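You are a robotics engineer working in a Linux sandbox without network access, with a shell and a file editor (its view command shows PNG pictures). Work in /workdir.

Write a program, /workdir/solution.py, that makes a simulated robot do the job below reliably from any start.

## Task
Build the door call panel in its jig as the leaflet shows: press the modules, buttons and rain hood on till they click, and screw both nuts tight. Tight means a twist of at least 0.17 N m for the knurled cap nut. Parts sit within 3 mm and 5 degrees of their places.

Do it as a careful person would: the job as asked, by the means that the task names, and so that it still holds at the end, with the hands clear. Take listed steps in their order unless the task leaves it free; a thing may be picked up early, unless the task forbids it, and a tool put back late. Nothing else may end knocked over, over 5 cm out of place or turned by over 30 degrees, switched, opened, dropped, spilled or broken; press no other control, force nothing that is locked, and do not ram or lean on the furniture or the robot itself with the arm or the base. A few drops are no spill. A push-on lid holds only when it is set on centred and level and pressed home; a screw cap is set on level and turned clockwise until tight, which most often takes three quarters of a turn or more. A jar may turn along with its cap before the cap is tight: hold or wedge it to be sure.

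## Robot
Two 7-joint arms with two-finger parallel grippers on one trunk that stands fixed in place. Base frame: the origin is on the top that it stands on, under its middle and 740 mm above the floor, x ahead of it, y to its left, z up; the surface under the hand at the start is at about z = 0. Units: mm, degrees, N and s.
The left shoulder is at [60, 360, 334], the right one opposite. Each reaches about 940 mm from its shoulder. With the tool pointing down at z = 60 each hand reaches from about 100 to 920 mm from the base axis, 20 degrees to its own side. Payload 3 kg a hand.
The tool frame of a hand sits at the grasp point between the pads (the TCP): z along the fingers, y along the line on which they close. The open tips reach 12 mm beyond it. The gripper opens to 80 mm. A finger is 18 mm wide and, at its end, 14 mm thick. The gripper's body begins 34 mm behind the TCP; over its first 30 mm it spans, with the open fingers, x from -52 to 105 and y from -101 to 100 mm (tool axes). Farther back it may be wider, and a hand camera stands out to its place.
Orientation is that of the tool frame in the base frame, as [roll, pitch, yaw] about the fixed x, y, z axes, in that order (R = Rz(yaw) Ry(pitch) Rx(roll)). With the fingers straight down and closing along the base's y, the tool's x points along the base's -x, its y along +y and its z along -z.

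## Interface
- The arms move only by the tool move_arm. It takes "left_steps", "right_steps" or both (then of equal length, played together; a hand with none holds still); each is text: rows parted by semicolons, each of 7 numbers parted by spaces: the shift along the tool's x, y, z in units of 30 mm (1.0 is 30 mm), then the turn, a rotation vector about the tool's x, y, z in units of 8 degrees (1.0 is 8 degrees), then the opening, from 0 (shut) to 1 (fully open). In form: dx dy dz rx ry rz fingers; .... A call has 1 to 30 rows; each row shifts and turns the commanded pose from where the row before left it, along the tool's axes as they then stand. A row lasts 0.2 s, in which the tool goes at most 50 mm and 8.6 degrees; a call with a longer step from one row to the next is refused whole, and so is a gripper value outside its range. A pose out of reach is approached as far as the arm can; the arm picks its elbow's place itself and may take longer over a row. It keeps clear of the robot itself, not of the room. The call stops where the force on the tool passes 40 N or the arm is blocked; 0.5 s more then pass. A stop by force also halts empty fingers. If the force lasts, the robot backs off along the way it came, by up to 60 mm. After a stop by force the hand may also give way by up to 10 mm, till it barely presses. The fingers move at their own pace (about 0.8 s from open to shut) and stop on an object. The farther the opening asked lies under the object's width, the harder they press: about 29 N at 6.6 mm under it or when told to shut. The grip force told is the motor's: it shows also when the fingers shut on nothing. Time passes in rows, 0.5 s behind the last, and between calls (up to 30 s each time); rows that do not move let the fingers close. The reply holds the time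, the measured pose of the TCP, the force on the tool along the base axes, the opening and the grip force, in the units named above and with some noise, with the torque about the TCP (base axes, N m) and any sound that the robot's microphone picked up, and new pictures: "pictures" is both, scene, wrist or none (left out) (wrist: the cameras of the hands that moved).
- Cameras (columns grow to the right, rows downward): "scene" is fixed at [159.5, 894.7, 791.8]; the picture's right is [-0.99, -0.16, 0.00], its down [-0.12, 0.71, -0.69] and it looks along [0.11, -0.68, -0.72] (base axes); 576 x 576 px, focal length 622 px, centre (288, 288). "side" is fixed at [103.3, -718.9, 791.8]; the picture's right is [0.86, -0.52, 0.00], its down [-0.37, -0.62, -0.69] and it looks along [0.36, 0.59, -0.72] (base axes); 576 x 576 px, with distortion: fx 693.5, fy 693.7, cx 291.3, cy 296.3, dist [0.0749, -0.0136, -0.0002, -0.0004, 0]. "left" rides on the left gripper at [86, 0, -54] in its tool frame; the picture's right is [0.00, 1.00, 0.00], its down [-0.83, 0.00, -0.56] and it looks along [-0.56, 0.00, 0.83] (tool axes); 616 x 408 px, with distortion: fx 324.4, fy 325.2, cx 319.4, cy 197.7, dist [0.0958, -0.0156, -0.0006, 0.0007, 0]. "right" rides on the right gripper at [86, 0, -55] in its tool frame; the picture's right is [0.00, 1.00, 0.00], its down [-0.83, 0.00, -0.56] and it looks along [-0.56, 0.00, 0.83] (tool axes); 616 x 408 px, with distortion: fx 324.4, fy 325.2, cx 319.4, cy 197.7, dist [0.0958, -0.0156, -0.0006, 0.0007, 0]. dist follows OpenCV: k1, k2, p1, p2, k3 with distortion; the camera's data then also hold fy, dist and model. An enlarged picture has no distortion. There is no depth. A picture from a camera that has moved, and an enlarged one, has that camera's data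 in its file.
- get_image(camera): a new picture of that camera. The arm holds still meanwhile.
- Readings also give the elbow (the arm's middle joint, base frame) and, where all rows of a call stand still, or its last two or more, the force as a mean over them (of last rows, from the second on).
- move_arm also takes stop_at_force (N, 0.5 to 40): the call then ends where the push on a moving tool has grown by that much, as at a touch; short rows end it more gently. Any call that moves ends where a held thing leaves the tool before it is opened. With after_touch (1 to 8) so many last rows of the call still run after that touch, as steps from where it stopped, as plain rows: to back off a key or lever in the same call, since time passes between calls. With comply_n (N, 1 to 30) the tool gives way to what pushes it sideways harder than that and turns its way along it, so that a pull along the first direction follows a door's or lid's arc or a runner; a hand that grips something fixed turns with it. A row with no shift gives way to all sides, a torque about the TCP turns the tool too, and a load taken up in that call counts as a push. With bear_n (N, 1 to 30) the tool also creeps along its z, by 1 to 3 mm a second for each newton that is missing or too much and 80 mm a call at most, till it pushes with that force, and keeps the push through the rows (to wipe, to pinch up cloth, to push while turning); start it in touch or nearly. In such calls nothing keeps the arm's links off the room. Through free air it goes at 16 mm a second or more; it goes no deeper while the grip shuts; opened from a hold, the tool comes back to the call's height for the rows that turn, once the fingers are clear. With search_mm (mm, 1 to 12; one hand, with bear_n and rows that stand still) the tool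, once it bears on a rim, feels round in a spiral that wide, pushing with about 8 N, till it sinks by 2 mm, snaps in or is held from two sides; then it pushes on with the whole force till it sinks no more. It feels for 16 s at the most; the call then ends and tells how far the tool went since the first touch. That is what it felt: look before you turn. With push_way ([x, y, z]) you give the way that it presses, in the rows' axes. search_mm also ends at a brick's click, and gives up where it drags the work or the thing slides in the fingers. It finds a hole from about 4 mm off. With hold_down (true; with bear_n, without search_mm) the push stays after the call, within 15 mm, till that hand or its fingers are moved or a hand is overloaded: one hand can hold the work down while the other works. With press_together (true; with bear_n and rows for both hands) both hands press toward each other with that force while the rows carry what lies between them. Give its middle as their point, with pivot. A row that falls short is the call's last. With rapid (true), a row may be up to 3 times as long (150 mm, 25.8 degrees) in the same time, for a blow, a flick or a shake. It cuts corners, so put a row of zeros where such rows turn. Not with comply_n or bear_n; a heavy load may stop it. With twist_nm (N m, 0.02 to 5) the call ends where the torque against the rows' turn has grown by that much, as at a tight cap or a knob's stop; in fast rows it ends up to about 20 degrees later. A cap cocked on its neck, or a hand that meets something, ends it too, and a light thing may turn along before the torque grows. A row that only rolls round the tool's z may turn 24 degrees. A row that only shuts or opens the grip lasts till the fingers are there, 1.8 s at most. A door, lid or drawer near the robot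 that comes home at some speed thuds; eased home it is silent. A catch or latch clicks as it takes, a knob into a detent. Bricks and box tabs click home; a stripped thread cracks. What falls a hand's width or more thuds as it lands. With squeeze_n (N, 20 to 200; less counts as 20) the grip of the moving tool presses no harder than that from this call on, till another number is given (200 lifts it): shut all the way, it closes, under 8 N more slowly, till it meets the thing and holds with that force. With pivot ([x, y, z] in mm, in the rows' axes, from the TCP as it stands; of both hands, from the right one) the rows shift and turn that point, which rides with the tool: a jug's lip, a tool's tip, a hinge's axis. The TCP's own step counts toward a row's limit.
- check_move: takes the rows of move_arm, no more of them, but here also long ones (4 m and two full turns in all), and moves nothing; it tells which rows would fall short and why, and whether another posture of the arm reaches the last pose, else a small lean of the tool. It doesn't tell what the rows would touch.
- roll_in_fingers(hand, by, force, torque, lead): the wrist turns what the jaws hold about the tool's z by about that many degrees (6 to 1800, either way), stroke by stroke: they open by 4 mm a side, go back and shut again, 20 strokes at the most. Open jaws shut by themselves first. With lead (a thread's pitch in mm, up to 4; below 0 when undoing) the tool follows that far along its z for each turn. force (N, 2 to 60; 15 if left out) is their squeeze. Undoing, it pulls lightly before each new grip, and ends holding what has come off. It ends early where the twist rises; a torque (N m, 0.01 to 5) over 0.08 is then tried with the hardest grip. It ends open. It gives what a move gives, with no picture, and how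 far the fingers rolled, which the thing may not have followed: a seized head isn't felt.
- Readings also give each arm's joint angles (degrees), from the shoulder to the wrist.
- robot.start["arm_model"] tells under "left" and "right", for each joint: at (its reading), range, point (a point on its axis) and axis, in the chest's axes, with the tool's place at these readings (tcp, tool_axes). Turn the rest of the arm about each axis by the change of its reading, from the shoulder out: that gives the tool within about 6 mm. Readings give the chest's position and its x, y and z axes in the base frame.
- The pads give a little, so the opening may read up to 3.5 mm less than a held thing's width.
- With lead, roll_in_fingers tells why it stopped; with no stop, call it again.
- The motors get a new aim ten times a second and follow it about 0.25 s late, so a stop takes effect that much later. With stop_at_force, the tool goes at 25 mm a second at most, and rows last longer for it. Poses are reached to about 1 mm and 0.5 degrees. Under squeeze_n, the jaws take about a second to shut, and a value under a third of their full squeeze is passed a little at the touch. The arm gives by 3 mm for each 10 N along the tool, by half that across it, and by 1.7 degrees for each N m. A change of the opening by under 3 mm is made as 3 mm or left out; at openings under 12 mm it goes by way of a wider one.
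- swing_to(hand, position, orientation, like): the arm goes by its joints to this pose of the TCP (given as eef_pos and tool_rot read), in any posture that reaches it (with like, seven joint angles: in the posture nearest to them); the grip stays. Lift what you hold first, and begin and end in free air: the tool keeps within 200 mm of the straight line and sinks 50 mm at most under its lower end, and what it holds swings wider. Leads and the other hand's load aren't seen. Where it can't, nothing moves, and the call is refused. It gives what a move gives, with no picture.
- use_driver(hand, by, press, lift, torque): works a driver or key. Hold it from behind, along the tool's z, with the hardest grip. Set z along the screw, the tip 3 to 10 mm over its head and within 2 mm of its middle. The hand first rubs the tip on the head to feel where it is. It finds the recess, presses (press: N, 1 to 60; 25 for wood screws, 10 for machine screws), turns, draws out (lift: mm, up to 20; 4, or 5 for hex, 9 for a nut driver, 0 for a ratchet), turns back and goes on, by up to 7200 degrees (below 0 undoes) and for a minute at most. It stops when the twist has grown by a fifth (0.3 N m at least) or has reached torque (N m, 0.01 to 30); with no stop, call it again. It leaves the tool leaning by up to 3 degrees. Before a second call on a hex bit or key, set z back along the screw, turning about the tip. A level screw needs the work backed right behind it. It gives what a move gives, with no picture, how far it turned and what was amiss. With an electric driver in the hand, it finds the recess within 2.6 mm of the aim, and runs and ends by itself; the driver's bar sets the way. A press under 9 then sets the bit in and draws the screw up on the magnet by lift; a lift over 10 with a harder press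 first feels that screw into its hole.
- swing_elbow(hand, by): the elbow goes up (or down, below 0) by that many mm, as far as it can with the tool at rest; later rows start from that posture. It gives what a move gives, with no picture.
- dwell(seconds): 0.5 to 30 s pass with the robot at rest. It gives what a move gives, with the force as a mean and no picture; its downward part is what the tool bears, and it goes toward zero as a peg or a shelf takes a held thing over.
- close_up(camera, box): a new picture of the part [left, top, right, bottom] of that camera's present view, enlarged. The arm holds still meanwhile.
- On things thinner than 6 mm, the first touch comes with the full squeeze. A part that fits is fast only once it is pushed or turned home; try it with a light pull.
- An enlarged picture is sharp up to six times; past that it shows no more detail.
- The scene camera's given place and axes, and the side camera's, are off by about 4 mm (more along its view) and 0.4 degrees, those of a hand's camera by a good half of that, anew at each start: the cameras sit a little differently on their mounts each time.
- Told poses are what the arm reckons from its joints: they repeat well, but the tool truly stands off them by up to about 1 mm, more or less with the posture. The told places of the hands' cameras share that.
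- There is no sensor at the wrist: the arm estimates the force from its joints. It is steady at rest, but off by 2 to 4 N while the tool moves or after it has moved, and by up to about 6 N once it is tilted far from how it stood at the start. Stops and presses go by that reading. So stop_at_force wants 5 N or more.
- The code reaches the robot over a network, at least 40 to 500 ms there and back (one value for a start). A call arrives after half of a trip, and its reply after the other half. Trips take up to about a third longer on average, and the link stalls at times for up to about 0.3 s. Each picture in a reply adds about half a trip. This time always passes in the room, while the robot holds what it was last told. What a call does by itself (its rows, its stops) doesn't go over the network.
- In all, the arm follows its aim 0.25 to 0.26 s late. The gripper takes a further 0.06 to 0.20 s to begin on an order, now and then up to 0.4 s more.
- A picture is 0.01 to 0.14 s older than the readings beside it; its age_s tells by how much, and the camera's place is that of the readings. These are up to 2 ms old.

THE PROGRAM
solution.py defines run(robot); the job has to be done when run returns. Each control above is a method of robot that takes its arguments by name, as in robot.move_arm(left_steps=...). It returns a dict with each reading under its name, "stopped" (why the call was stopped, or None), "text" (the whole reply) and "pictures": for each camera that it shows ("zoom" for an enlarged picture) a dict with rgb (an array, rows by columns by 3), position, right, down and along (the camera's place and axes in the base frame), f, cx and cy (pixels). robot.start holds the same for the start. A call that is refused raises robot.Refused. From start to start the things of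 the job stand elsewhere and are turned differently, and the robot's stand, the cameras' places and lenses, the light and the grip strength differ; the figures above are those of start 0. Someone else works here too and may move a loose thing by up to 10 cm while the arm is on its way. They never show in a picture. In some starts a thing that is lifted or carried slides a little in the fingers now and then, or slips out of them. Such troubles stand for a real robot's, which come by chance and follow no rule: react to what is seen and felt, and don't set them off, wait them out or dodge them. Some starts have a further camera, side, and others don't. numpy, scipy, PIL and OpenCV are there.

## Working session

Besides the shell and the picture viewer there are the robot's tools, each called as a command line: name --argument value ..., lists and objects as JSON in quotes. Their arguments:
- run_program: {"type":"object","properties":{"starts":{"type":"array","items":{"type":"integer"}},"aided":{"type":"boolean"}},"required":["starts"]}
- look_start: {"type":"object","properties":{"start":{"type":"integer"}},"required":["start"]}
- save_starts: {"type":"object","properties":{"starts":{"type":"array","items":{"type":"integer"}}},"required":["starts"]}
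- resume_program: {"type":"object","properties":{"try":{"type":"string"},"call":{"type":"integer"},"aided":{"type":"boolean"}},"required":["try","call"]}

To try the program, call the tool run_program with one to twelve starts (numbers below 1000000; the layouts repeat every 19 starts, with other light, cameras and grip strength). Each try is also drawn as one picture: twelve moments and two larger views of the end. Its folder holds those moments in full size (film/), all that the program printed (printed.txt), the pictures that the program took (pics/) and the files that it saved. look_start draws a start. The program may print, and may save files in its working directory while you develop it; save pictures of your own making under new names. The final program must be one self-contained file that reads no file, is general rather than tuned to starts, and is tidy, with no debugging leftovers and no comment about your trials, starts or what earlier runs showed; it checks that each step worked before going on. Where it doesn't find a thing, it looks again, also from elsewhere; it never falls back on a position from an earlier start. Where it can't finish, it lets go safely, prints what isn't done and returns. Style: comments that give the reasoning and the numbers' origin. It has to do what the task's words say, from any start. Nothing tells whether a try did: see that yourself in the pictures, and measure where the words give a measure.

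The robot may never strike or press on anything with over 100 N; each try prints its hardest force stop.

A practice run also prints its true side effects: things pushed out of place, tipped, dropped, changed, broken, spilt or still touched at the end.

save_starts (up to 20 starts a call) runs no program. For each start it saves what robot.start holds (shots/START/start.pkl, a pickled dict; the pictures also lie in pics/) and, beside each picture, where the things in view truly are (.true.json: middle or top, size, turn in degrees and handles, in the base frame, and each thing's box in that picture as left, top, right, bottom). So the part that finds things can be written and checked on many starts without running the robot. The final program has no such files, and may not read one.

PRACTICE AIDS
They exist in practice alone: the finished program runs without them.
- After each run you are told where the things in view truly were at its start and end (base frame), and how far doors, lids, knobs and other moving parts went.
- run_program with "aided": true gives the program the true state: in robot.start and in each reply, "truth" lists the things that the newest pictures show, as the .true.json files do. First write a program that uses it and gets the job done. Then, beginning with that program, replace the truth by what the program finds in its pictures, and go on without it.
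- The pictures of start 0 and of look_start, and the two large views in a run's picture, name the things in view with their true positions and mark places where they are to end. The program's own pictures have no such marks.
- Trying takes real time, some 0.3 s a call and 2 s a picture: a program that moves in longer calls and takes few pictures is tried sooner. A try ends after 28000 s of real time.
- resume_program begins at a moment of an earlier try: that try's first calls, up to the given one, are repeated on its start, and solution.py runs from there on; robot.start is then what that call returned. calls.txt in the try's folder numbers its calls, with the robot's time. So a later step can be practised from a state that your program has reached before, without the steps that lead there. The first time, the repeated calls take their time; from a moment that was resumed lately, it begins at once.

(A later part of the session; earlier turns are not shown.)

```bash
cd /workdir && cat src/55_room.py src/65_grasp.py
```

```text
# ---------------------------------------------------------------------------------------------
# What is known of the room
# ---------------------------------------------------------------------------------------------

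class Thing:
    def __init__(self, kind, x=0.0, z=0.0):
        self.kind, self.shape = kind, SHAPES[kind]
        self.seat = shift(x, 0, z)              # its place in the panel, from the jig's underside
        self.pose, self.score = None, 0.0       # where it lies, and how well it was seen there
        self.last_seen = None                   # where to look first when it is lost
        self.aslant = False                     # whether it may lie other than flat on the table
        self.searches = 0                       # how often it was sought since it was last held
        self.seated = False                     # whether it lies on its seat, loose or not
        self.fitted = False                     # whether it is part of the panel
        self.tries = 0                          # how often it was taken to its seat

    @property
    def item(self):
        return self.shape, self.pose

    @property
    def middle(self):
        return apply(self.pose, self.shape.middle)

    def put(self, pose, score=1.0, aslant=False):
        self.pose, self.score, self.aslant = pose, score, aslant

    def lose(self, place=None):
        self.last_seen = self.middle if place is None else place
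        self.pose, self.score, self.seated = None, 0.0, False


CELL = 5
GROUND = np.stack(np.meshgrid(np.arange(-150, 900, CELL), np.arange(-800, 1000, CELL), 0.0,
                              indexing='ij'), -1)[:, :, 0]


def on_ground(view, mask):
    """A mask of pixels, carried over to the cells of the ground."""
    uv = view.project(GROUND)
    return (sample(mask.astype(np.uint8), uv.round()) > 0) & view.inside(uv)


class Room:
    def __init__(self, things):
        self.things = things
        self.leaflet = Thing('leaflet')
        self.clutter = np.zeros((0, 4))
        self.snapped = False        # whether a click was heard since a part was last picked up
        self.mat = np.array([[-150, -800], [900, 1000]])
        # Till the table has been seen, the hands stay high and come no nearer to the wall.
        self.floor, self.wall = 290.0, 720.0

    def known(self, without=()):
        return [t.item for t in (*self.things, self.leaflet)
                if t.pose is not None and t not in without]

    def unexplained(self, view, *without):
        """The pixels over the mat that show neither it, nor the robot, nor a known thing."""
        mask = (view.paints[..., 0] < 0.3) & ~view.hidden & ~view.covered(self.known(without), 3)
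        v, u = np.nonzero(mask)
        places = view.ground(np.c_[u, v])[:, :2]
        mask[v, u] = ((places > self.mat[0]) & (places < self.mat[1])).all(1)
        return cv2.morphologyEx(mask.astype(np.uint8), cv2.MORPH_OPEN, np.ones((2, 2)))

    def expected(self, view, without):
        """How well each pixel fits the paint that the mat and the known things would show there."""
        solids = [(paint, apply(T, corners)) for shape, T in self.known([without])
                  for paint, corners in shape.solids]
        drawn = np.zeros(view.rgb.shape[:2], np.uint8)
        for paint, corners in sorted(solids, key=lambda solid: solid[1][:, 2].max()):
            cv2.fillConvexPoly(drawn, view.outline(corners), list(PAINTS).index(paint))
        near = [cv2.dilate(np.uint8(drawn == i), None) for i in range(len(PAINTS))]
        return (view.paints * np.dstack(near)).max(2)

    def chart_mat(self, views):
        """Find the mat's edges, and the leaflet from the bare mat round its foot."""
        bare = np.any([on_ground(v, (v.paints[..., 0] > 0.5) & ~v.hidden) for v in views], axis=0)
        labels, _ = ndimage.label(ndimage.binary_opening(bare, iterations=2))
        cells = GROUND[labels == np.bincount(labels[labels > 0]).argmax()][:, :2]
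        self.mat = np.percentile(cells, [0.7, 99.9], axis=0)
        # The table ends 40 mm beyond the mat, and the wall stands right behind it.
        self.floor, self.wall = 45.0, self.mat[1, 0] + 35

        x, y = np.mgrid[-300:301:CELL, -300:301:CELL]
        best = (0.4, None)
        for yaw in range(-130, -49, 2):     # the leaflet faces the robot, more or less
            along, back, _ = apply(turn(z=-yaw), np.stack([x, y, 0 * x], -1)).transpose(2, 0, 1)
            outside = np.maximum(np.abs(along) - 210, -96.5 - back)
            inner, outer = (outside < 0) & (back < -20), (outside > 0) & (outside < 25) & (back < 0)
            merit = cv2.filter2D(bare.astype(np.float32), -1, outer / outer.sum() - 4 * inner / inner.sum(),
                                 borderType=cv2.BORDER_CONSTANT)
            # The mat's own far edge looks much the same from the front.
            merit[GROUND[..., 0] > self.mat[1, 0] + 40] = 0
            if merit.max() > best[0]:
                best = merit.max(), on_table(*GROUND.reshape(-1, 3)[merit.argmax(), :2], yaw)
        if best[1] is not None:
            self.leaflet.pose, _ = fit_pose(self.leaflet.shape, best[1], views, [4, 4, 0.5, 0.1, 0.1, 1])
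        return bare

    def chart_clutter(self, views, bare):
        """Whatever else stands on the mat counts as 80 mm high, more than a tub or a carton."""
        foreign = np.any([on_ground(view, self.unexplained(view)) for view in views], axis=0)
        cells = GROUND[::2, ::2][ndimage.binary_opening(foreign & ~bare, iterations=2)[::2, ::2]]
        self.clutter = spheres(np.vstack([cells + [0, 0, z] for z in (10, 30, 50, 70)]), 10)

    def obstacles(self, without=()):
        return np.vstack([self.clutter, *[spheres(apply(T, shape.bulk), 0)
                                          for shape, T in self.known(without)]])

    def link_gap(self, links):
        tall = self.obstacles()
        gap = sphere_gap(links, tall[tall[:, 2] > 60])
        return np.minimum.reduce([gap, (links[..., 2] - links[..., 3]).min(1),
                                  self.wall - (links[..., 0] + links[..., 3]).max(1)])

    def box_gaps(self, boxes, poses, obstacles, floor, enough):
        """How far some boxes keep off obstacles, floor and wall at each pose, up to `enough`."""
        corners = box_corners(boxes) @ poses[:, :3, :3].transpose(0, 2, 1) + poses[:, None, :3, 3]
        lows, highs = corners.min(1), corners.max(1)
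        gaps = np.minimum(lows[:, 2] - floor, self.wall - highs[:, 0]).clip(max=enough)

        def within(points, low, high):
            reach = enough + points[:, 3:]
            return points[((points[:, :3] > low - reach) & (points[:, :3] < high + reach)).all(1)]

        obstacles = within(obstacles, lows.min(0), highs.max(0))
        for i in np.flatnonzero(gaps > 0) if len(obstacles) else ():
            near = within(obstacles, lows[i], highs[i])
            if not len(near):
                continue
            near[:, :3] = apply(inverse(poses[i]), near[:, :3])
            near = within(near, boxes[..., 0].min(0), boxes[..., 1].max(0))
            gaps[i] = (box_distance(boxes, near[:, :3]) - near[:, 3]).min(initial=gaps[i])
        return gaps

    def travel_gap(self, poses, gap, load):
        """How far the hand and its load keep off the room at each of the tool's poses."""
        bulk = [(hand_boxes(load.width if load else gap), poses)]
        if load:
            bulk.append((load.thing.shape.bounds, poses @ inverse(load.grasp)))
        obstacles = self.obstacles()
        return np.min([self.box_gaps(*b, obstacles, self.floor, 20) for b in bulk], axis=0)


# ---------------------------------------------------------------------------------------------
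# Choosing the arm, the grasp, and a spot for a change of grip. Costs add up; 1 is a mild drawback.
# ---------------------------------------------------------------------------------------------

MOST_LEAN = 45      # beyond it the gripper's body meets the table

Grasps = collections.namedtuple('Grasps', 'poses widths costs ways')
# The part is let go at the target and comes to rest at the result, which is None for its seat.
Move = collections.namedtuple('Move', 'cost arm grasp width target result')
NO_MOVE = Move(np.inf, *[None] * 5)


@functools.lru_cache(maxsize=None)
def grasps(shape):
    """Every way to pinch a shape, as poses of the tool in its frame; `ways` numbers their turns."""
    pad = np.array([(x, 0, z) for x in np.linspace(-8, 8, 9) for z in np.linspace(-5, 11, 9)])
    rows, flips = [], (np.eye(4), turn(z=180))
    turns = shape.symmetries[:(len(shape.symmetries) + 1) // 2]     # the flips give the other half
    for way, (S, (axis, box, offsets, cost), lean) in enumerate(
            itertools.product(turns, shape.pinches, range(0, 360, 15))):
        onto_axis = turn(x=90 * (axis == 'z'), z=90 * (axis == 'x'))
        frame = S @ shift(*box.mean(0)) @ onto_axis
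        half = np.abs((box[1] - box[0]) @ onto_axis[:3, :3]) / 2
        R = turn(y=lean) @ DOWN
        back = -R[:3, 2]
        for offset in offsets:
            # The fingers come along a ray through this point, and reach so deep past the surface.
            point = offset * np.eye(3)[np.abs(R[:3, 0]).argmax()]
            surface = ((half - np.sign(back) * point) / (np.abs(back) + 1e-9)).min()
            for depth in range(4, 20, 2):
                T = shift(*(point + back * (surface + TIP - depth))) @ R
                share = (np.abs(apply(T, pad)) <= half).all(1).mean()     # of the pad, that bears
                if share > 0.15:
                    total = cost + 4 * (1 - share) ** 2 + 2 * abs(offset) / shape.size[:2].max()
                    rows += [(frame @ T @ F, 2 * half[1], total, 2 * way + i) for i, F in enumerate(flips)]
    return Grasps(*map(np.array, zip(*rows)))


def hood_press(yaw, lean, gap):
    """The best (cost, pose) with the tips 8 mm over the hood's side walls, for a push straight down.

    The hood clicks only under a push through its middle, and its walls slope down to the front.
    So a hand that turns or leans is shifted and rolled till its tips meet them at once and at
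    opposite points.
    """
    x = np.arange(-27.5, 28)
    walls = np.array([np.c_[x, 0 * x + y, np.minimum(33, 34.5 - 0.6 * x)] for y in (-26, 26)])
    shifts = np.mgrid[-10:11:2, -10:11:2, 0:1].reshape(3, -1).T
    found = []
    for roll in range(-15, 16):
        T = turn(z=yaw) @ turn(x=roll) @ turn(y=lean) @ DOWN @ shift(z=-TIP)
        # The heights of the hand at which each point of a wall lies in the planes of a tip's faces.
        points = apply(inverse(T), walls - shifts[:, None, None])
        heights = (points[..., None] - hand_boxes(gap)[:2, None]) / (T[2, :3, None] + 1e-9)
        enter, leave = heights.max(-1).min(-1), heights.min(-1).max(-1)
        enter[enter < leave] = -99
        first = enter.max(2)
        touching = enter > first[..., None] - 0.3
        middle = (touching @ x / touching.sum(2)).mean(1)
        margin = np.abs(np.abs((points[..., 1] * touching).sum(2) / touching.sum(2)) - gap / 2 - 7).max(1)
        costs = np.ptp(first, axis=1) + np.abs(middle) / 2.5 + (margin / 6) ** 2 + 9 * (first.min(1) < 0)
        i = costs.argmin()
        found.append((costs[i], shift(*shifts[i, :2], first[i].max() + 8) @ T))
    return min(found, key=lambda entry: entry[0])


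@functools.lru_cache(maxsize=None)
def hood_presses():
    rows = []
    for yaw, lean in itertools.product(range(-48, 49, 12), range(-30, 31, 15)):
        gap = 52 / math.cos(math.radians(yaw)) - 14     # between the walls' middles, less a finger
        cost, T = hood_press(yaw, lean, gap)
        for flip in (0, 180):
            rows.append((T @ turn(z=flip), gap - JAW_ROOM, cost + abs(yaw) / 15 + abs(lean) / 15, len(rows)))
    return Grasps(*map(np.array, zip(*rows)))


def holds(thing):
    return hood_presses() if thing.kind == 'hood' and thing.seated else grasps(thing.shape)


def lean_costs(tools, most):
    """The fingers should point about straight down."""
    lean = np.degrees(np.arccos(-tools[:, 2, 2].clip(-1, 1)))
    return np.where(lean > most + 3, np.inf, (lean / most) ** 2)


def screwed(stud, angle):
    """A clockwise turn about a stud's axis."""
    return stud @ turn(z=-angle) @ inverse(stud)


class Planner:
    def __init__(self, room, arms):
        self.room, self.arms = room, arms
        self.failures = []      # (arm, tool pose) where something went wrong
        self.at = None          # the same for where the work is going on
        self.obstacles, self.rated, self.effort = None, {}, 0       # kept while one plan is made

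    def room_costs(self, thing, pose, wanted, picking):
        """What the wanted grasps cost on a thing at a pose, where the hand has under 5 mm of room."""
        G = holds(thing)
        costs = self.rated.setdefault((pose.tobytes(), picking), np.full(len(wanted), np.nan))
        wanted = wanted & np.isnan(costs)
        obstacles = self.obstacles
        if picking:
            obstacles = np.vstack([obstacles, spheres(apply(pose, thing.shape.bulk), 0)])
        for width in np.unique(G.widths[wanted]):
            index = np.flatnonzero(wanted & (G.widths == width))
            boxes = hand_boxes(width + JAW_ROOM) if picking else hand_boxes(width, JAW_ROOM)
            # The gripper's body is known less well than its fingers.
            gaps = np.minimum(*[self.room.box_gaps(part, pose @ G.poses[index], obstacles, 0, 5)
                                for part in (boxes[:6], boxes[6:] + (-3, 3))])
            costs[index] = np.where(gaps < 0.8, np.inf, (5 - gaps) ** 2 / 6)
        return np.nan_to_num(costs, nan=np.inf, posinf=np.inf)

    def reach_costs(self, arm, tools, stud=None):
        """posture_costs, worked out once only for each pose."""
        known = self.rated.setdefault((arm, stud is None), {})
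        keys = [T.tobytes() for T in tools.round(2) + 0.0]
        fresh = {key: T for key, T in zip(keys, tools) if key not in known}
        if fresh:
            known.update(zip(fresh, self.posture_costs(arm, np.array([*fresh.values()]), stud)))
        return np.array([known[key] for key in keys])

    def posture_costs(self, arm, tools, stud):
        """What the postures cost. A nut needs a good first turn on its stud before it is let go."""
        q, costs = arm.postures(tools, HOVER)
        free = np.isfinite(costs)
        for angle in () if stud is None else (30, 60, 90, 120):
            further, cost = arm.postures(screwed(stud, angle) @ tools)
            free &= np.isfinite(cost) & (np.abs(further - q).max(1) < angle + 40)
            costs += np.where(free, cost / 6, 180 / angle)
        failed = np.zeros(len(tools))
        for other, T in filter(None, self.failures):
            off = inverse(T) @ tools
            alike = np.trace(off, axis1=1, axis2=2) > 3.9       # turned by under 18 degrees
            near = np.linalg.norm(off[:, :3, 3], axis=1) < 30
            failed += (other is arm) * near * np.where(alike, 1, 0.3)
        return costs + failed ** 2

    def moves(self, thing, pose, ends, most_lean, stud=None):
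        """The ways for one arm to take a thing from a pose to some (target, result), best first."""
        G, targets = holds(thing), np.array([target for target, _ in ends])
        leans = np.array([lean_costs(T @ G.poses, most_lean) for T in targets])
        picks = G.costs + lean_costs(pose @ G.poses, MOST_LEAN)
        picks[np.isinf(leans).all(0)] = np.inf
        picks += self.room_costs(thing, pose, np.isfinite(picks), True)
        rows = []
        for t, T in enumerate(targets):
            costs = picks + leans[t]
            costs += self.room_costs(thing, T, np.isfinite(costs), False)
            for way in np.unique(G.ways[np.isfinite(costs)]):
                g = np.where(G.ways == way, costs, np.inf).argmin()
                rows.append((costs[g], g, t))
        if not rows:
            return []
        costs, g, t = map(np.array, zip(*rows))
        found, (unique, spread) = [], np.unique(g, return_inverse=True)
        for arm in self.arms:
            totals = costs + self.reach_costs(arm, pose @ G.poses[unique])[spread]
            index = np.flatnonzero(np.isfinite(totals))
            if not len(index):
                continue
            totals[index] += self.reach_costs(arm, targets[t[index]] @ G.poses[g[index]], stud)
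            found += [Move(totals[i], arm, G.poses[g[i]], G.widths[g[i]], *ends[t[i]])
                      for i in np.flatnonzero(np.isfinite(totals))]
        return sorted(found, key=lambda move: move.cost)

    def to_seat(self, thing, pose, seat):
        ends = [(pose, None)] if thing.seated else [(seat @ S, None) for S in thing.shape.symmetries]
        return next(iter(self.moves(thing, pose, ends, 30, seat if thing.kind == 'nut' else None)), NO_MOVE)

    def spots(self, pose, seat):
        """Free spots on the mat, apart from each other, the handiest first."""
        cells = GROUND[::4, ::4].reshape(-1, 3)
        cells = cells[((cells[:, :2] > self.room.mat[0] + 120) & (cells[:, :2] < self.room.mat[1] - 120)).all(1)]
        obstacles = np.vstack([self.obstacles, self.arms[0].body()])
        obstacles = obstacles[obstacles[:, 2] < 200]
        free = cKDTree(obstacles[obstacles[:, 3] == 0, :2]).query(cells[:, :2])[0]
        for x, y, _, radius in obstacles[obstacles[:, 3] > 0]:
            free = np.minimum(free, np.hypot(*(cells[:, :2] - (x, y)).T) - radius)

        def stretch(arm, points):
            """With the tool down an arm reaches from 300 to 790 mm round its base."""
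            way = np.linalg.norm((points - arm.chain.shoulder)[..., :2], axis=-1)
            return np.square(np.maximum(np.abs(way - 540) - 100, 0) / 100)

        costs = np.maximum(90 - free, 0) / 20 + np.linalg.norm(cells - pose[:3, 3], axis=1) / 300
        costs += np.maximum(200 - cells[:, 0], 0) / 100     # between the bases, room is short
        for end in (pose[:3, 3], seat[:3, 3]):
            costs += np.min([stretch(arm, cells) + stretch(arm, end) for arm in self.arms], axis=0)
        costs[free < 40] = np.inf
        while np.isfinite(costs).any():
            spot = cells[costs.argmin()]
            yield spot
            costs[np.linalg.norm(cells - spot, axis=1) < 70] = np.inf

    def to_table(self, thing, pose, spot, rest):
        """The best moves that lay a thing down at a spot, one for each way that it may face.

        A small part that has to be turned over may be set down 15 degrees short, on one edge; it
        tips back only from 35 degrees on, so it falls into place as the fingers open.
        """
        shape, ends = thing.shape, []
        level = np.array([on_table(*spot[:2], yaw) @ rest for yaw in range(0, 360, 30)])
        gaps = self.room.box_gaps(shape.bounds, level, self.obstacles, -99, 15)
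        tilts = [np.eye(4)]
        if abs(pose[2, :3] @ rest[2, :3]) < 0.5 and not shape.is_long:
            tilts.append(turn(*(15 * np.cross(pose[2, :3], rest[2, :3]))))
        for result, tilt in itertools.product(level[gaps >= 15], tilts):
            edge = shape.corners[apply(result @ tilt, shape.corners)[:, 2].argmin()]
            edge = edge + (shape.middle - edge) * np.abs(rotvec(tilt)) / 15
            ends.append((result @ shift(*edge) @ tilt @ shift(*-edge), result))
        best = {}
        for move in self.moves(thing, pose, ends, MOST_LEAN) if ends else []:
            best.setdefault(move.result.tobytes(), move)
        return list(best.values())

    def plan(self, thing, seat, straight=True):
        self.obstacles, self.rated, self.effort = self.room.obstacles([thing]), {}, 0
        return self.best_move(thing, thing.pose, seat, 0 if thing.seated else 3, 20, straight)

    def best_move(self, thing, pose, seat, stops, spots, straight=True):
        """The next move that brings a part nearer to its seat, at the cost of all that remain.

        On its way the part may be laid down so many times, for each at one of so many spots: to
        get it out of a tight place, to pass it to the other arm, or to turn it a quarter over.
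        """
        best = self.to_seat(thing, pose, seat) if straight else NO_MOVE
        for rest in thing.shape.rests:
            onward = round(1 - rest[2, 2])      # the quarter turns that are left to do from there
            if onward >= stops or rest[2, 2] < pose[2, 2] - 0.8:
                continue
            for spot in itertools.islice(self.spots(pose, seat), spots):
                # A move costs about 3 and a stop 2. The longer the search, the less it asks for.
                if best.cost < 5 * (onward + 1) + 0.7 * self.effort or self.effort > 100:
                    break
                self.effort += 1
                for move in self.to_table(thing, pose, spot, rest)[:2]:
                    cost = move.cost + 2 + self.best_move(thing, move.result, seat, onward, 5).cost
                    best = move._replace(cost=cost) if cost < best.cost else best
        return best
```

```bash
cd /workdir && cat src/35_search.py; cat tools/dbg.py
```

```text
# ---------------------------------------------------------------------------------------------
# Searching a picture for a shape
# ---------------------------------------------------------------------------------------------

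def paint_template(shape, T=None, rim=0):
    """Sample points of a shape, as it lies in a pose or any way up: place, normal and paint.

    A rim of mat, so many mm outside the shape, keeps it from matching inside something larger.
    """
    up = np.zeros(3) if T is None else T[2, :3]
    rows = np.c_[shape.skin, shape.normals, shape.paints][shape.normals @ up > -0.5]
    # Small patches of another paint tell the ends apart, so they get more than their share.
    groups = [rows[rows[:, 6] == paint] for paint in np.unique(rows[:, 6])]
    rows = [group[:min(90, int(2.5 * len(group) ** 0.5))] for group in groups]
    if rim:
        level, height = np.delete(np.eye(3), np.abs(up).argmax(), 0), shape.size @ np.abs(up)
        for t in np.linspace(-0.9, 0.9, 12):
            for side in np.array([(1, t), (-1, t), (t, 1), (t, -1)]) @ level:
                place = shape.middle + side * (shape.size / 2 + rim) - up * height / 2
                # With this normal the point faces the eye unless the shape stands before it.
                normal = (np.trunc(side) * min(height, 25) / rim + up) / 2
                rows.append([np.r_[place, normal, 0]])
    return np.vstack(rows).astype(np.float32)


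def paint_scores(view, template, poses):
    """For each pose, the share of the template's points that show in their paint."""
    lens = np.array([[view.f, 0, view.centre[0] + 1.5], [0, view.f, view.centre[1] + 1.5], [0, 0, 1]])
    places = np.c_[template[:, :3], np.ones(len(template), np.float32)].T
    rows, cols, _ = view.open_paints.shape
    scores = []
    for T in np.array_split(poses, len(poses) // 2000 + 1):
        p = (lens @ (inverse(view.pose) @ T)[:, :3]).astype(np.float32).reshape(-1, 4) @ places
        depth = np.maximum(p[2::3], 1)
        u = (p[0::3] / depth).clip(0, cols - 1).astype(np.int32)
        v = (p[1::3] / depth).clip(0, rows - 1).astype(np.int32)
        sight = np.einsum('nij,ni->nj', T[:, :3, :3], view.eye - T[:, :3, 3]).astype(np.float32)
        facing = np.maximum(sight @ template[:, 3:6].T, 0)
        fits = view.open_paints.ravel()[(v * cols + u) * len(PAINTS) + template[:, 6].astype(np.int32)]
        scores.append((fits * facing).sum(1) / (facing.sum(1) + 1e-6))
    return np.concatenate(scores)


def level_steps(steps):
    """Poses from rows of x, y and yaw."""
    T = np.tile(np.eye(4), (len(steps), 1, 1))
    c, s = np.cos(np.radians(steps[:, 2])), np.sin(np.radians(steps[:, 2]))
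    T[:, 0, 0], T[:, 0, 1], T[:, 1, 0], T[:, 1, 1], T[:, :2, 3] = c, -s, s, c, steps[:, :2]
    return T


def paint_search(view, shape, rest, spots, pitch, count):
    """The best few (score, pose) of a resting shape over spots that lie `pitch` apart."""
    template = paint_template(shape, rest, 0.7 * pitch)
    reach = np.linalg.norm(apply(rest, shape.corners)[:, :2], axis=1).max()
    twist = min(30, math.degrees(1.5 * pitch / reach))
    turns = len(shape.symmetries) if abs(rest[2, 2]) > 0.9 else 1
    yaws = np.arange(0, 360 / turns, twist)
    steps = np.c_[np.repeat(spots[:, :2], len(yaws), 0), np.tile(yaws, len(spots))]

    def rate(steps):
        return paint_scores(view, template, level_steps(steps) @ rest)

    def distinct(steps, scores, count):
        kept = []
        while len(kept) < count and scores.max(initial=0) > 0:
            kept.append(scores.argmax())
            off = steps - steps[kept[-1]]
            turned = np.abs((off[:, 2] * turns + 180) % 360 - 180) / turns
            scores = np.where((np.hypot(*off[:, :2].T) < reach / 2) & (turned < 35), 0, scores)
        return kept

    steps = steps[distinct(steps, rate(steps), 5 * count)]
    if not len(steps):
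        return []
    around = np.array(list(itertools.product((0, -1, 1), repeat=3))) * [pitch, pitch, twist]
    for scale in (0.7, 0.5, 0.3, 0.15):
        tried = steps[:, None] + scale * around
        scores = rate(tried.reshape(-1, 3)).reshape(len(steps), -1)
        steps, scores = tried[np.arange(len(steps)), scores.argmax(1)], scores.max(1)
    return [(scores[i], level_steps(steps)[i] @ rest) for i in distinct(steps, scores, count)]


def lying(shape, error):
    """The freedom of a thing on the table whose ends are known to so many mm."""
    return [error, error, 0.5, 0.1, 0.1, min(120 * error / shape.size.max(), 8)]


def aslant(shape, pose, error):
    """The freedom of a thing that may lie any way, and its axes. From above, heights show least."""
    roll, swing = 120 * error / shape.size[1], 120 * error / shape.size.max()
    return [error, error, 2 * error, roll, 2 * swing, swing], turn(z=heading(pose[:3, 0]))


def settle(shape, guess, views, freedom, axes=np.eye(4)):
    """fit_pose for a thing that is newly found, and may lie any way up.

    A nut looks alike from both ends, but for the hole that shows as a dark middle.
    """
    for _ in range(2):
        T, support = fit_pose(shape, guess, views, freedom, axes)
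        if shape is not SHAPES['nut'] or abs(T[2, 2]) < 0.5:
            return T, support
        upright = T[2, 2] > 0
        rings = apply(T, [circle(0, 0, r, shape.size[2] * upright) for r in (1.5, 7)])
        middle, face = np.median(sample(views[0].smooth, views[0].project(rings))[..., 0], axis=1)
        if upright == (middle > 0.6 * face):
            return T, support
        guess = T @ shift(z=shape.size[2]) @ turn(x=180)
    return T, 0.0


def confirm(view, shape, guess):
    """Fit a guess to the edges; gives (score, pose), where paint and edges must both agree."""
    T, support = settle(shape, guess, [view], lying(shape, 2.5))
    paint = paint_scores(view, paint_template(shape, T, 4), T[None])[0]
    return paint * (1 + support) / 2, T


def oddness(shape, rest):
    """Things mostly lie as low as they can, and seldom upside down."""
    heights = [apply(T, shape.corners)[:, 2].max() for T in (rest, *shape.rests)]
    return 0.005 * (heights[0] - min(heights)) + 0.04 * (rest[2, 2] < -0.5)


def identify(view, kinds, spots, pitch):
    """What may lie at some spots: (score, kind, pose) for the likeliest few, the best first.

    kinds: for each kind that is sought, a handicap that comes off its scores.
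    """
    rough = [(score - oddness(SHAPES[kind], rest) - kinds[kind], kind, T)
             for kind in kinds for rest in SHAPES[kind].rests[:1 if SHAPES[kind].is_long else None]
             for score, T in paint_search(view, SHAPES[kind], rest, spots, pitch, 2)]
    rough.sort(key=lambda entry: -entry[0])
    found = []
    for rank, (_, kind, guess) in enumerate(rough[:10]):
        shape = SHAPES[kind]
        # Paint tells little of a thing's turn, so the best guesses are tried turned too.
        yaws = (0, 180) if shape.is_long else (0, -22, 22, 45, -90, 90, 180)
        for yaw in yaws if rank < 2 else (0,):
            turned = nudge(guess, np.r_[0, 0, 0, 0, 0, yaw], apply(guess, shape.middle))
            score, T = confirm(view, shape, turned)
            found.append((score - oddness(shape, T) - kinds[kind], kind, T))
    return sorted(found, key=lambda entry: -entry[0])


def scatter(poses, shape, error, rng):
    """The poses, each shifted and turned at random by about so many mm."""
    steps = np.tile(np.eye(4), (len(poses), 1, 1))
    by, about = rng.normal(0, error, (2, len(poses), 3))
    about *= 120 / np.array([shape.size[1], *[shape.size.max()] * 2])
    steps[:, :3, :3] = Rotation.from_rotvec(about, degrees=True).as_matrix()
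    steps[:, :3, 3] = by + shape.middle - steps[:, :3, :3] @ shape.middle
    return poses @ steps


def tumble_search(views, shape, rest, lean, middles, count):
    """The best few poses of a shape near one of some points, leaning off a rest by so many degrees.

    Of many random poses the best ones breed, each apart from the others, in ever smaller steps.
    """
    rng, template = np.random.default_rng(0), paint_template(shape)

    def rate(poses):
        lowest = (poses[:, 2, :3] @ box_corners(shape.bounds).T).min(1) + poses[:, 2, 3]
        scores = np.mean([paint_scores(view, template, poses) for view in views], axis=0)
        leans = np.degrees(np.arccos((poses[:, 2, :3] @ rest[2, :3]).clip(-1, 1)))
        return scores - 0.02 * (np.maximum(-2 - lowest, 0) + np.maximum(leans - lean, 0))

    poses = level_steps(np.c_[np.zeros((40000, 2)), rng.uniform(0, 360, 40000)]) @ rest
    poses[:, :3, 3] = rng.choice(middles, len(poses)) - poses[:, :3, :3] @ shape.middle
    poses = scatter(poses, shape, 4, rng)
    poses = poses[np.argsort(-rate(poses))[:120]]
    for error in (6, 5, 4, 3, 2, 2, 1, 1):
        tried = scatter(np.tile(poses, (40, 1, 1)), shape, error, rng)
        tried[:len(poses)] = poses
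        scores = rate(tried).reshape(40, -1)
        poses = tried.reshape(40, -1, 4, 4)[scores.argmax(0), np.arange(len(poses))]
    kept = []
    for score, T in sorted(zip(scores.max(0), poses), key=lambda entry: -entry[0]):
        if all(corner_miss(shape, T @ S, U) > 6 for _, U in kept for S in shape.symmetries):
            kept.append((score, T))
        if len(kept) == count:
            break
    return kept


def corner_miss(shape, A, B):
    """How far a shape's corners lie apart in two poses, at the most."""
    return np.linalg.norm(apply(A, shape.corners) - apply(B, shape.corners), axis=1).max()


def fit_mount(view):
    """How a hand's camera truly sits on the tool, from where the fingertips show in its picture."""
    (fingers, tool), view.blockers = view.blockers[0], []
    # Mounts are off by about 1.5 mm across the view, 2.5 mm along it, and 0.2 degrees.
    seen, support = fit_pose(fingers, tool, [view], [2, 2, 3, 0.2, 0.2, 0.2], view.pose)
    return inverse(seen) @ view.pose, support


# ---- development logging ----
import os, sys, time, warnings
warnings.simplefilter('ignore')
np.set_printoptions(precision=2, suppress=True, linewidth=200)
_S = dict(n=0, t=0.0, calls=0, robot=None, truth=None)
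_LOG = open('log.txt', 'w', buffering=1)
def log(*a): print('%4d %6.1f' % (_S['calls'], _S['t']), *a, file=_LOG)
def ypr(T): return ' '.join('%.1f' % v for v in np.r_[T[:3, 3], Rotation.from_matrix(T[:3, :3]).as_euler('xyz', degrees=True)])
def vec(v): return '[' + ' '.join('%.2f' % x for x in v) + ']'
def _wrap(owner, name, after):
    old = owner[name] if isinstance(owner, dict) else getattr(owner, name)
    def new(*a, **k):
        r = old(*a, **k); after(r, *a, **k); return r
    owner.__setitem__(name, new) if isinstance(owner, dict) else setattr(owner, name, new)
def _save(view, items, tag):
    im = view.rgb.copy()
    for shape, T in items:
        for u, v in view.project(apply(T, shape.points[view.visible(shape, T)])):
            cv2.circle(im, (int(u * 16), int(v * 16)), 10, (255, 0, 255), -1, cv2.LINE_AA, 4)
    name = 'o%04d_%s.jpg' % (_S['calls'], tag); cv2.imwrite(name, im[..., ::-1], [cv2.IMWRITE_JPEG_QUALITY, 88])
def _keep(view, tag, **more):
    import pickle
    pickle.dump(dict(rgb=cv2.imencode('.png', view.rgb)[1], f=view.f, centre=view.centre, pose=view.pose, mat=view.mat, robot=view.robot, truth=_S['truth'], **more), open('v%04d_%s.pkl' % (_S['calls'], tag), 'wb'))
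def _kind(shape): return next((k for k, s in SHAPES.items() if s is shape), 'panel')
def _fit(r, shape, guess, views, freedom, axes=np.eye(4)):
    f = sys._getframe(2); who = f.f_code.co_name
    if who in ('confirm', 'inspect', 'settle'): return
    if who == '<listcomp>': who = sys._getframe(3).f_code.co_name
    if who == 'view_load' and freedom[0] == 3 and r[1] < .45: return
    d = difference(guess, r[0]); R = axes[:3, :3]
    log('  fit', who, _kind(shape), 'sup %.2f' % r[1], 'by', vec(np.r_[d[:3] @ R, d[3:] @ R]), '' if who in ('view_load', 'fit_mount') else ypr(r[0]))
    _save(views[0], [(shape, r[0])], who + '_' + _kind(shape))
_wrap(globals(), 'fit_pose', _fit)
def _confirm(r, view, shape, guess):
    if sys._getframe(2).f_code.co_name == 'identify': return
    log('  confirm', _kind(shape), 'score %.2f paint %.2f' % (r[0], paint_scores(view, paint_template(shape, r[1], 4), r[1][None])[0]), 'by', vec(difference(guess, r[1])), ypr(r[1])); _save(view, [(shape, r[1])], 'confirm_' + _kind(shape))
_wrap(globals(), 'confirm', _confirm)
def _identify(r, view, kinds, spots, pitch, *a):
    if pitch < 10: _keep(view, 'id', spots=spots, kinds=list(kinds))
    second = next((e for e in r if e[1] != r[0][1]), None) if r else None
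    log('  identify', len(spots), '%.2f %s %s' % (r[0][0], r[0][1], ypr(r[0][2])) if r else list(kinds), '| %.2f %s' % second[:2] if second else '')
    if r and (pitch < 10 or r[0][0] > .4): _save(view, [(SHAPES[r[0][1]], r[0][2])], 'id_' + r[0][1])
_wrap(globals(), 'identify', _identify)
def _lean(T): return round(math.copysign(math.degrees(math.acos(min(1, -T[2, 2]))), T[2, 0]))
def _plan(m, self, thing, seat, *a):
    log('PLAN', thing.kind, 'cpu %.0f' % time.process_time(), *([] if m.arm is None else [m.arm.name, 'cost %.1f w %.0f lean %d/%d' % (m.cost, m.width, _lean(thing.pose @ m.grasp), _lean(m.target @ m.grasp)), 'G', ypr(m.grasp), '->', 'seat' if m.result is None else ypr(m.result)]))
_wrap(Planner, 'plan', _plan)
def _down(r, self, arm, target):
    c = box_corners(arm.load.thing.shape.bounds); off = apply(arm.pose @ inverse(arm.load.grasp), c) - apply(target, c)
    log('  down' if r < 3.5 else '  HIGH', arm.load.thing.kind, 'mean', vec(off.mean(0)), 'max %.1f' % off[:, 2].max())
_wrap(Job, 'height_over', _down)
_wrap(Job, 'lower', lambda r, self, arm, target: log('  lower %.2f' % r))
_wrap(Arm, 'random_route', lambda r, self, a, b, n: log('  random_route', self.name, None if r is None else len(r), a.round(), b.round(), n))
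_note = Arm.note
def note(self, reply):
    _S['t'] = reply['time']
    extra = [l[:130] for l in reply['text'].split('\n') if not l.startswith(('left_', 'right_', 'chest', 'time', 'stops so')) and 'joints allow' not in l and 'changed by as much' not in l]
    f = sys._getframe(2); who = f.f_code.co_name
    if who == 'look' or who == 'touch' and not extra[1:] and 'heard' not in reply['text']: pass
    elif extra or reply['stopped'] or who == 'grip' and self.gap == 0 and f.f_back.f_code.co_name != 'screw':
        n = self.name
        log('   ', who, n[0], 'z %.1f' % reply[n + '_eef_pos'][2], 'F', reply[n + '_contact_force'], 'M', reply[n + '_moment'], 'o', reply[n + '_opening'], reply[n + '_grip_force'], 'STOP' if reply['stopped'] else '', *extra)
    _note(self, reply)
Arm.note = note
def _ti(self, *a): Exception.__init__(self, *a); log('TROUBLE', *a)
Trouble.__init__ = _ti
class Spy:
    def __init__(self, robot):
        self._r = robot
        if 'left' not in (robot.start.get('pictures') or {}) or 'right' not in robot.start['pictures']:
            pics = {n: robot.get_image(camera=n)['pictures'][n] for n in ('left', 'right')}
            self.start = {**robot.start, 'pictures': pics}
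    def __getattr__(self, k):
        v = getattr(self._r, k)
        if k in ('start', 'Refused'): return v
        def call(**kw):
            _S['calls'] += 1
            try: r = v(**kw)
            except self._r.Refused as e:
                log('REFUSED', k, str(e)[:100], np.round(kw.get('like', 0), 0), 'from', _S.get('q', {}).get(kw.get('hand')), 'other', _S.get('q', {}).get({'left': 'right', 'right': 'left'}.get(kw.get('hand')))); raise
            if 'left_joint angles' in r: _S['q'] = {n: np.round(r[n + '_joint angles']) for n in ('left', 'right')}
            if k == 'dwell': _S['last'] = r
            if k == 'close_up' and 'last' in _S:
                n, l = kw['camera'], _S['last']; T = shift(*l[n + '_eef_pos']); T[:3, :3] = Rotation.from_euler('xyz', l[n + '_tool_rot'], degrees=True).as_matrix()
                print(n, _S['calls'], *apply(inverse(T), r['pictures']['zoom']['position']).round(2), file=open('mounts.txt', 'a'))
            if r.get('truth'): _S['truth'] = r['truth']
            return r
        return call
def _truth(r, self, arm, part, *a):
    seat = self.seat(part, part.pose); d = difference(seat, part.pose); R = self.jig.pose[:3, :3]
    t = [t for t in _S['truth'] or [] if part.kind in t['name'] and norm(np.array(t['centre']) - part.middle) < 30]
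    log('  CHECK', part.kind, 'miss %.1f' % r, vec(np.r_[d[:3] @ R, d[3:] @ R]), *([t[0]['centre'], t[0]['yaw'], t[0].get('tilt')] if t else []))
_wrap(Job, 'check_seat', _truth)
_wrap(Job, 'free_turn', lambda r, self, arm, stud, way: way > 0 and log('  stroke', 8 * len(r), 'z %.1f aim %.1f nut %.1f' % (arm.pose[2, 3], arm.aim[2, 3], stud[2, 3]), 'F', arm.read('contact_force'), 'o', arm.read('opening')))
def _inspect(r, self, thing, guess):
    log('  inspect', thing.kind, '%.2f' % r, 'guess', ypr(guess), *([] if thing.pose is None else ['now', ypr(thing.pose)]), *[[t['centre'], t['yaw'], t.get('tilt')] for t in _S['truth'] or [] if thing.kind in t['name'] and norm(np.array(t['centre']) - apply(guess, thing.shape.middle)) < 60])
    for i, v in enumerate(_S["round"][:1]): _save(v, [(thing.shape, guess if thing.pose is None else thing.pose)], 'inspect%d' % i)
def _round(r, self, thing, point, height, corners=None):
    _S['round'] = r
    for i, v in enumerate(r): _keep(v, 'round%d' % i, kind=thing.kind, point=point, known=[(_kind(s), T) for s, T in self.room.known([thing])], tool=v.blockers[0][1], area=self.room.mat)
_wrap(Finder, 'inspect', _inspect); _wrap(Finder, 'views_round', _round)
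import pickle, base64
def _dump(job):
    r = job.room
    st = dict(things=[{k: v for k, v in vars(t).items() if k != 'shape'} for t in (*r.things, r.leaflet)], room={k: v for k, v in vars(r).items() if k not in ('things', 'leaflet')},
              arms=[dict(mat=a.mat, aim=a.aim, gap=a.gap, camera=a.camera) for a in job.arms])
    pickle.dump(st, open('state_%04d.pkl' % _S['calls'], 'wb'))
def _restore(job, st):
    r = job.room
    for t, d in zip((*r.things, r.leaflet), st['things']): vars(t).update(d)
    vars(r).update(st['room'])
    for a, d in zip(job.arms, st['arms']): vars(a).update(d)
_advance = Job.advance
def advance(self, part, *a): _dump(self); return _advance(self, part, *a)
Job.advance = advance
_run = run
_print = print
def print(*a, **k):
    if k or not str(a[0]).startswith('Trying'): _print(*a, **k)
def run(robot):
    _run(Spy(robot)); log('END cpu %.0f' % time.process_time())
```

```bash
cd /workdir && cat src/60_arm.py
```

```text
# ---------------------------------------------------------------------------------------------
# An arm: rows, swings, routes and its camera
# ---------------------------------------------------------------------------------------------

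class Trouble(Exception):
    """A step did not go as planned; the caller looks again and makes a new plan."""


# A held thing, the tool's pose in its frame, and its width between the pads.
Load = collections.namedtuple('Load', 'thing grasp width')

JAW_ROOM = 8        # how much wider than a part the fingers come and go
LINK_ROOM = 13      # what check_move keeps free between the robot's links
HOVER = 60          # from so high over a grasp, the hand's camera sees the part and what is round it

# Facing backward, an arm turns the narrow side of its shoulder to the other one's work.
PARKED = np.array([-158.0, 12, 0, 108, 0, 60, -45])


def divided(path, step):
    """A path of postures with more put in, so that no joint turns by over a step at a time."""
    return np.vstack([np.linspace(a, b, 2 + int(np.abs(b - a).max() / step))
                      for a, b in zip(path, path[1:])])


class Arm:
    def __init__(self, robot, name, room):
        self.robot, self.name, self.room, self.reply = robot, name, room, robot.start
        self.chain = Chain(robot.start['arm_model'][name], np.array(robot.start['chest position']))
        self.other, self.rng = None, np.random.default_rng(0)
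        self.aim = self.pose                        # the commanded pose, which rows add to
        self.gap = min(self.read('opening'), 80.0)  # the commanded opening
        self.load = None                            # what the fingers hold
        picture = robot.start['pictures'][name]
        self.camera = inverse(self.pose) @ camera_pose(picture)     # in the tool frame
        self.lens = {key: picture[key] for key in ('f', 'cx', 'cy', 'dist')}
        self.size = np.array(picture['rgb'].shape[1::-1])
        self.mat = None                             # the mat's colour in this camera

    def note(self, reply):
        self.reply = self.other.reply = reply
        self.room.snapped |= any(line.startswith('heard') and 'snap' in line
                                 for line in reply['text'].splitlines())
        # A held thing reads up to 3.5 mm narrower than it is.
        if self.load and self.read('opening') < self.load.width - 5:
            thing, self.load, self.aim = self.load.thing, None, self.pose
            thing.lose(self.pose[:3, 3])
            raise Trouble(f'the {thing.kind} slipped out of the fingers')

    def read(self, key):
        return self.reply[f'{self.name}_{key}']

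    @property
    def pose(self):
        T = shift(*self.read('eef_pos'))
        T[:3, :3] = Rotation.from_euler('xyz', self.read('tool_rot'), degrees=True).as_matrix()
        return T

    @property
    def joints(self):
        return np.array(self.read('joint angles'))

    # -- straight moves --

    def rows(self, poses, step, rate, rest=0):
        """Calls whose rows lead from the commanded pose through the poses, then stand still."""
        rows, at = [], self.aim
        for A, B in zip((self.aim, *poses), poses):
            way, angle = apart(A, B)
            n = max(1, math.ceil(way / step), math.ceil(angle / rate))
            for i in range(n):
                # The robot rounds a row to 0.1 mm, so each one makes up for the one before.
                D = inverse(at) @ nudge(A, difference(A, B) * (i + 1) / n)
                by, about = D[:3, 3].round(1), rotvec(D).round(1)
                at = at @ shift(*by) @ turn(*about)
                rows.append([*by / 30, *about / 8])
        rows = [' '.join(f'{v:.5f}' for v in [*row, self.gap / 80])
                for row in rows + [[0] * 6] * rest]
        return [{f'{self.name}_steps': '; '.join(rows[i:i + 30])} for i in range(0, len(rows), 30)]

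    def can(self, *poses):
        """Whether the robot's own check lets the tool pass through these poses from here."""
        return 'fall short' not in self.robot.check_move(**self.rows(poses, 2000, 90)[0])['text']

    def move(self, *poses, step=30.0, rate=8.3, rest=0, **options):
        """Move straight through the poses; gives why the call was stopped, or None."""
        for steps in self.rows(poses, step, rate, rest):
            self.note(self.robot.move_arm(**steps, **options))
            short = 'out of reach' in self.reply['text']
            if short or self.reply['stopped']:
                self.aim = self.pose
                return self.reply['stopped'] or 'out of reach'
        self.aim = self.pose if 'bear_n' in options else [self.aim, *poses][-1]
        return None

    def touch(self, tool, slow):
        """Move to a pose till something is felt, the last mm at 10 mm/s; tells whether it was.

        The force reads up to 4 N off in motion; the arm's lag adds 8 N to the 8 N that stop it.
        """
        return bool(self.move(shift(z=slow) @ tool, step=10, stop_at_force=8)
                    or self.move(tool, step=2, stop_at_force=8))

    def grip(self, gap, **options):
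        if gap != self.gap:
            self.gap = min(gap, 80.0)
            self.move(rest=1, **options)

    # -- postures and routes --

    def body(self, other=PARKED):
        """The rest of the robot as this arm's obstacles, with the other arm in a posture."""
        axes = [arm.chain.shoulder[:2] for arm in (self, self.other)]
        # check_move keeps the hand 101 mm off a base's axis.
        bases = [(*axis, z, 101 if z < 170 else 72) for axis in axes for z in range(20, 300, 20)]
        # The mast between the bases: a puck, a plate on it, and a pole that leans backward.
        mast = [*[(0, 0, z, 50) for z in (10, 40)],
                *[(x, y, 98, 19) for x in range(45, -100, -15) for y in (-11, 11)],
                *[((100 - z) / 5, 0, z, 22) for z in range(115, 640, 15)]]
        return np.vstack([bases, mast, self.other.chain.links(other)[0] + [0, 0, 0, LINK_ROOM]])

    def self_gap(self, q, other=PARKED):
        """How far each posture keeps the arm and its hand off the rest of the robot."""
        body, links = self.body(other), self.chain.links(q)
        back = np.linalg.inv(self.chain.forward(q)[0])
        near = np.concatenate([np.broadcast_to(body, (len(q), *body.shape)), links[:, :5]], 1)
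        local = near[..., :3] @ back[:, :3, :3].transpose(0, 2, 1) + back[:, None, :3, 3]
        hand = (box_distance(hand_boxes(40)[:-1], local) - near[..., 3]).min(1)
        foreign = np.hypot(*(body[:, :2] - self.chain.shoulder[:2]).T) > 1
        forearm, shoulder = links[:, 8:, None], links[:, None, :2]
        folded = np.linalg.norm((forearm - shoulder)[..., :3], axis=3) - (forearm + shoulder)[..., 3]
        return np.minimum.reduce([hand, sphere_gap(links[:, :7], body[foreign]),
                                  sphere_gap(links[:, 8:], body), folded.min((1, 2)) - LINK_ROOM])

    def postures(self, targets, rise=0):
        """For each tool pose: the best posture so high over it, from which the tool can come
        straight down, and its cost (infinite where there is none)."""
        best, least = np.zeros((len(targets), 7)), np.full(len(targets), np.inf)
        for elbow in (0.0, -40.0, 40.0):
            index = np.flatnonzero(least > 1.5)
            if not len(index):
                break
            q, reached = self.chain.natural(targets[index], elbow)
            q, index = q[reached], index[reached]
            if not len(index):
                continue
            top, reached = self.chain.solve(shift(z=rise) @ targets[index], q, free=True)
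            gap = np.min([self.self_gap(q), self.self_gap(top),
                          self.room.link_gap(self.chain.links(q)[:, 5:])], 0)
            # The arm is stretched when the fourth joint reads about 27.
            slack = np.min([(self.chain.slack(p), (p[:, 3] - 33) / 2) for p in (q, top)], (0, 1))
            cost = (np.maximum(30 - gap, 0) / 15 + np.maximum(6 - gap, 0) / 2
                    + np.maximum(12 - slack, 0) / 4
                    + np.maximum(np.abs(q[:, 4]) - 45, 0) / 60 + abs(elbow) / 40)
            cost[(gap < 0) | (slack < 2) | ~reached] = np.inf
            better = cost < least[index]
            best[index[better]], least[index[better]] = top[better], cost[better]
        return best, least

    def raised(self, q, rise):
        """The posture from which move_arm goes straight down to q, or None."""
        T = self.chain.forward(q)[0]
        for z in np.linspace(0, rise, math.ceil(abs(rise) / 25) + 1)[1:]:
            q, reached = self.chain.solve(shift(z=z) @ T, q, free=True)
            if not reached[0] or self.chain.slack(q)[0] < 2:
                return None
        return q.reshape(7)

    def leg(self, start, goal, height):
        """Postures along the joints' own way, with the tool kept level or lifted to a height."""
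        ends = []
        for q in (start, goal):
            ends.append(self.raised(q, max(height - self.chain.forward(q)[0][0, 2, 3], 0)))
            if ends[-1] is None:
                return None
        n = math.ceil(np.abs(ends[1] - ends[0])[:6].max() / 35 + 0.01)
        q = np.linspace(*ends, n + 1)
        T = self.chain.forward(q)[0]
        T[:, 2, 3] = np.linspace(T[0, 2, 3], T[-1, 2, 3], n + 1)
        level, reached = self.chain.solve(T, q)
        keep = reached & (np.abs(level - q).max(1) < 25) & (self.chain.slack(level) > 2)
        q[keep] = level[keep]
        return [start, *q, goal]

    def gaps(self, q):
        """Per posture: how far it keeps off the rest of the robot, and off the room."""
        links = self.room.link_gap(self.chain.links(q)[:, 5:])
        hand = self.room.travel_gap(self.chain.forward(q)[0], self.gap, self.load)
        return np.c_[self.self_gap(q, self.other.joints), np.minimum(links, hand)]

    def plain_route(self, start, goal, needed):
        """A path that goes up, across and down, as low as possible; None if there is none."""
        # A detour leads over the middle of the table, or close round the arm's own base.
        vias = [np.r_[j1, j2, 0, j4, 0, j6, (start[6] + goal[6]) / 2]
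                for j2, j4, j6 in ((-5, 150, 35), (-30, 140, 70))
                for j1 in ((start[0] + goal[0]) / 2, 30)]
        for height in (0, 110, 150, 220, 300, 380):
            for stops in [[start, goal]] + [[start, via, goal] for via in vias if height > 110]:
                legs = [self.leg(a, b, height) for a, b in zip(stops, stops[1:])]
                if None not in legs and (self.gaps(divided(sum(legs, []), 4)) >= needed).all():
                    return sum(legs, [])
        return None

    def random_route(self, start, goal, needed):
        """Grow clear paths from both ends toward random postures, till both reach the same one."""
        trees, spread = ([[start]], [[goal]]), np.array([25, 20, 8, 20, 25, 25, 60])
        for _ in range(300):
            target = start + self.rng.random() * (goal - start) + self.rng.normal(0, spread)
            target = target.clip(self.chain.low + 6, self.chain.high - 6)
            arrived = []
            for tree in trees:
                path = min(tree, key=lambda path: norm((path[-1] - target) / spread))
                q = divided([path[-1], target], 4)
                clear = (self.gaps(q) >= needed).all(1)
                if clear.all() or clear.argmin() > 4:
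                    tree.append([*path, target if clear.all() else q[clear.argmin() - 2]])
                arrived.append(clear.all())
            if all(arrived):
                return divided(trees[0][-1] + trees[1][-1][::-1], 45)
        return None

    def travel(self, goal, pose=None):
        """Swing to a posture along a clear route, and end at the pose given for it."""
        if goal is not PARKED and np.abs(self.other.joints - PARKED).max() > 15:
            self.other.travel(PARKED)
        for route in (self.plain_route, self.random_route, self.random_route):
            # A path keeps 5 mm off the robot and 15 mm off the room, or as much as its ends do.
            needed = np.minimum(self.gaps(np.array([self.joints, goal])).min(0), (5, 15)) - 2
            path = route(self.joints, goal, needed)
            if path is not None:
                with contextlib.suppress(self.robot.Refused):
                    return self.swing_along(path, pose)
        raise Trouble(f'the {self.name} arm has no clear way')

    def swing_along(self, path, pose):
        for q in path:
            if np.abs(q - self.joints).max() < 2:
                continue
            # The arm's model is good to some mm only, so the very last pose is told exactly.
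            last = pose is not None and np.abs(q - path[-1]).max() < 2
            T = pose if last else self.chain.forward(q)[0][0]
            angles = Rotation.from_matrix(T[:3, :3]).as_euler('xyz', degrees=True)
            try:
                reply = self.robot.swing_to(hand=self.name, position=T[:3, 3].tolist(),
                                            orientation=angles.tolist(), like=q.tolist())
                self.aim = T
                self.note(reply)
            except self.robot.Refused:
                # A swing keeps further off the robot's body than rows along the same way do.
                poses = [*self.chain.forward(divided([self.joints, q], 12))[0][1:-1], T]
                if not self.can(*poses):
                    raise
                self.move(*poses, step=15, rate=5)
            if self.reply['stopped'] or apart(T, self.pose)[0] > 4:
                self.aim = self.pose
                raise Trouble(f'the {self.name} arm stopped on its way')
        if pose is not None and max(apart(self.aim, pose)) > 0.1:
            self.move(pose)

    def clear_height(self, tool):
        """How far over a pose the hand and its load are free to travel."""
        rises = np.arange(HOVER, 180, 10)
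        poses = np.array([shift(z=z) @ tool for z in rises])
        return rises[self.room.travel_gap(poses, self.gap, self.load).clip(max=15).argmax()]

    def hover(self, tool):
        """Go over a pose, to a clear height if the arm reaches it, ready to come straight down."""
        for rise in (self.clear_height(tool), HOVER):
            (top,), (cost,) = self.postures(tool[None], rise)
            if np.isfinite(cost):
                self.travel(top, shift(z=rise) @ tool)
                if self.can(tool):
                    return
        raise Trouble(f'the {self.name} arm cannot reach down there')

    def rise(self, base):
        """Go straight up to the clear height over a pose below the tool."""
        way = base[2, 3] + self.clear_height(base) - self.aim[2, 3]
        if way > 1:
            self.move(shift(z=way) @ self.aim, step=15)

    def let_go(self):
        """Open the fingers a little, and lift them clear."""
        self.load = None
        if self.gap == 0:
            self.grip(self.read('opening') + JAW_ROOM + 0.5)
        self.rise(self.aim)

    # -- the hand's camera --

    def look(self, points=None):
        """An undistorted picture: the whole view, or enlarged round some points."""
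        # The camera's told place strays up to 2 mm from the tool's, so the settled tool's is used.
        self.note(self.robot.dwell(seconds=0.5))
        low, high = np.zeros(2), self.size
        if points is not None:
            p = apply(inverse(self.pose @ self.camera), points)
            xy = p[:, :2] / np.maximum(p[:, 2:], 1)
            r2 = np.square(xy).sum(1, keepdims=True).clip(max=1.5)
            k1, k2 = self.lens['dist'][:2]
            uv = self.lens['f'] * xy * (1 + k1 * r2 + k2 * r2 ** 2) + [self.lens['cx'], self.lens['cy']]
            low, high = uv.min(0).clip(0, self.size), uv.max(0).clip(0, self.size)
        half = np.maximum((high - low) / 2, self.size / 12)      # sharp up to six times
        middle = np.clip((low + high) / 2, half, self.size - half)
        box = [int(v) for v in (*(middle - half), *(middle + half))]
        picture = self.robot.close_up(camera=self.name, box=box)['pictures']['zoom']
        view = View(picture, self.pose @ self.camera, self.mat)
        view.blockers = [(fingers_shape(round(self.read('opening'))), self.pose)]
        view.robot = np.vstack([self.body(self.other.joints), self.chain.links(self.joints)[0, :9]])
        view.robot[:, 3] = view.robot[:, 3].clip(min=32)    # so that none of the mast peeps out
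        return view
```

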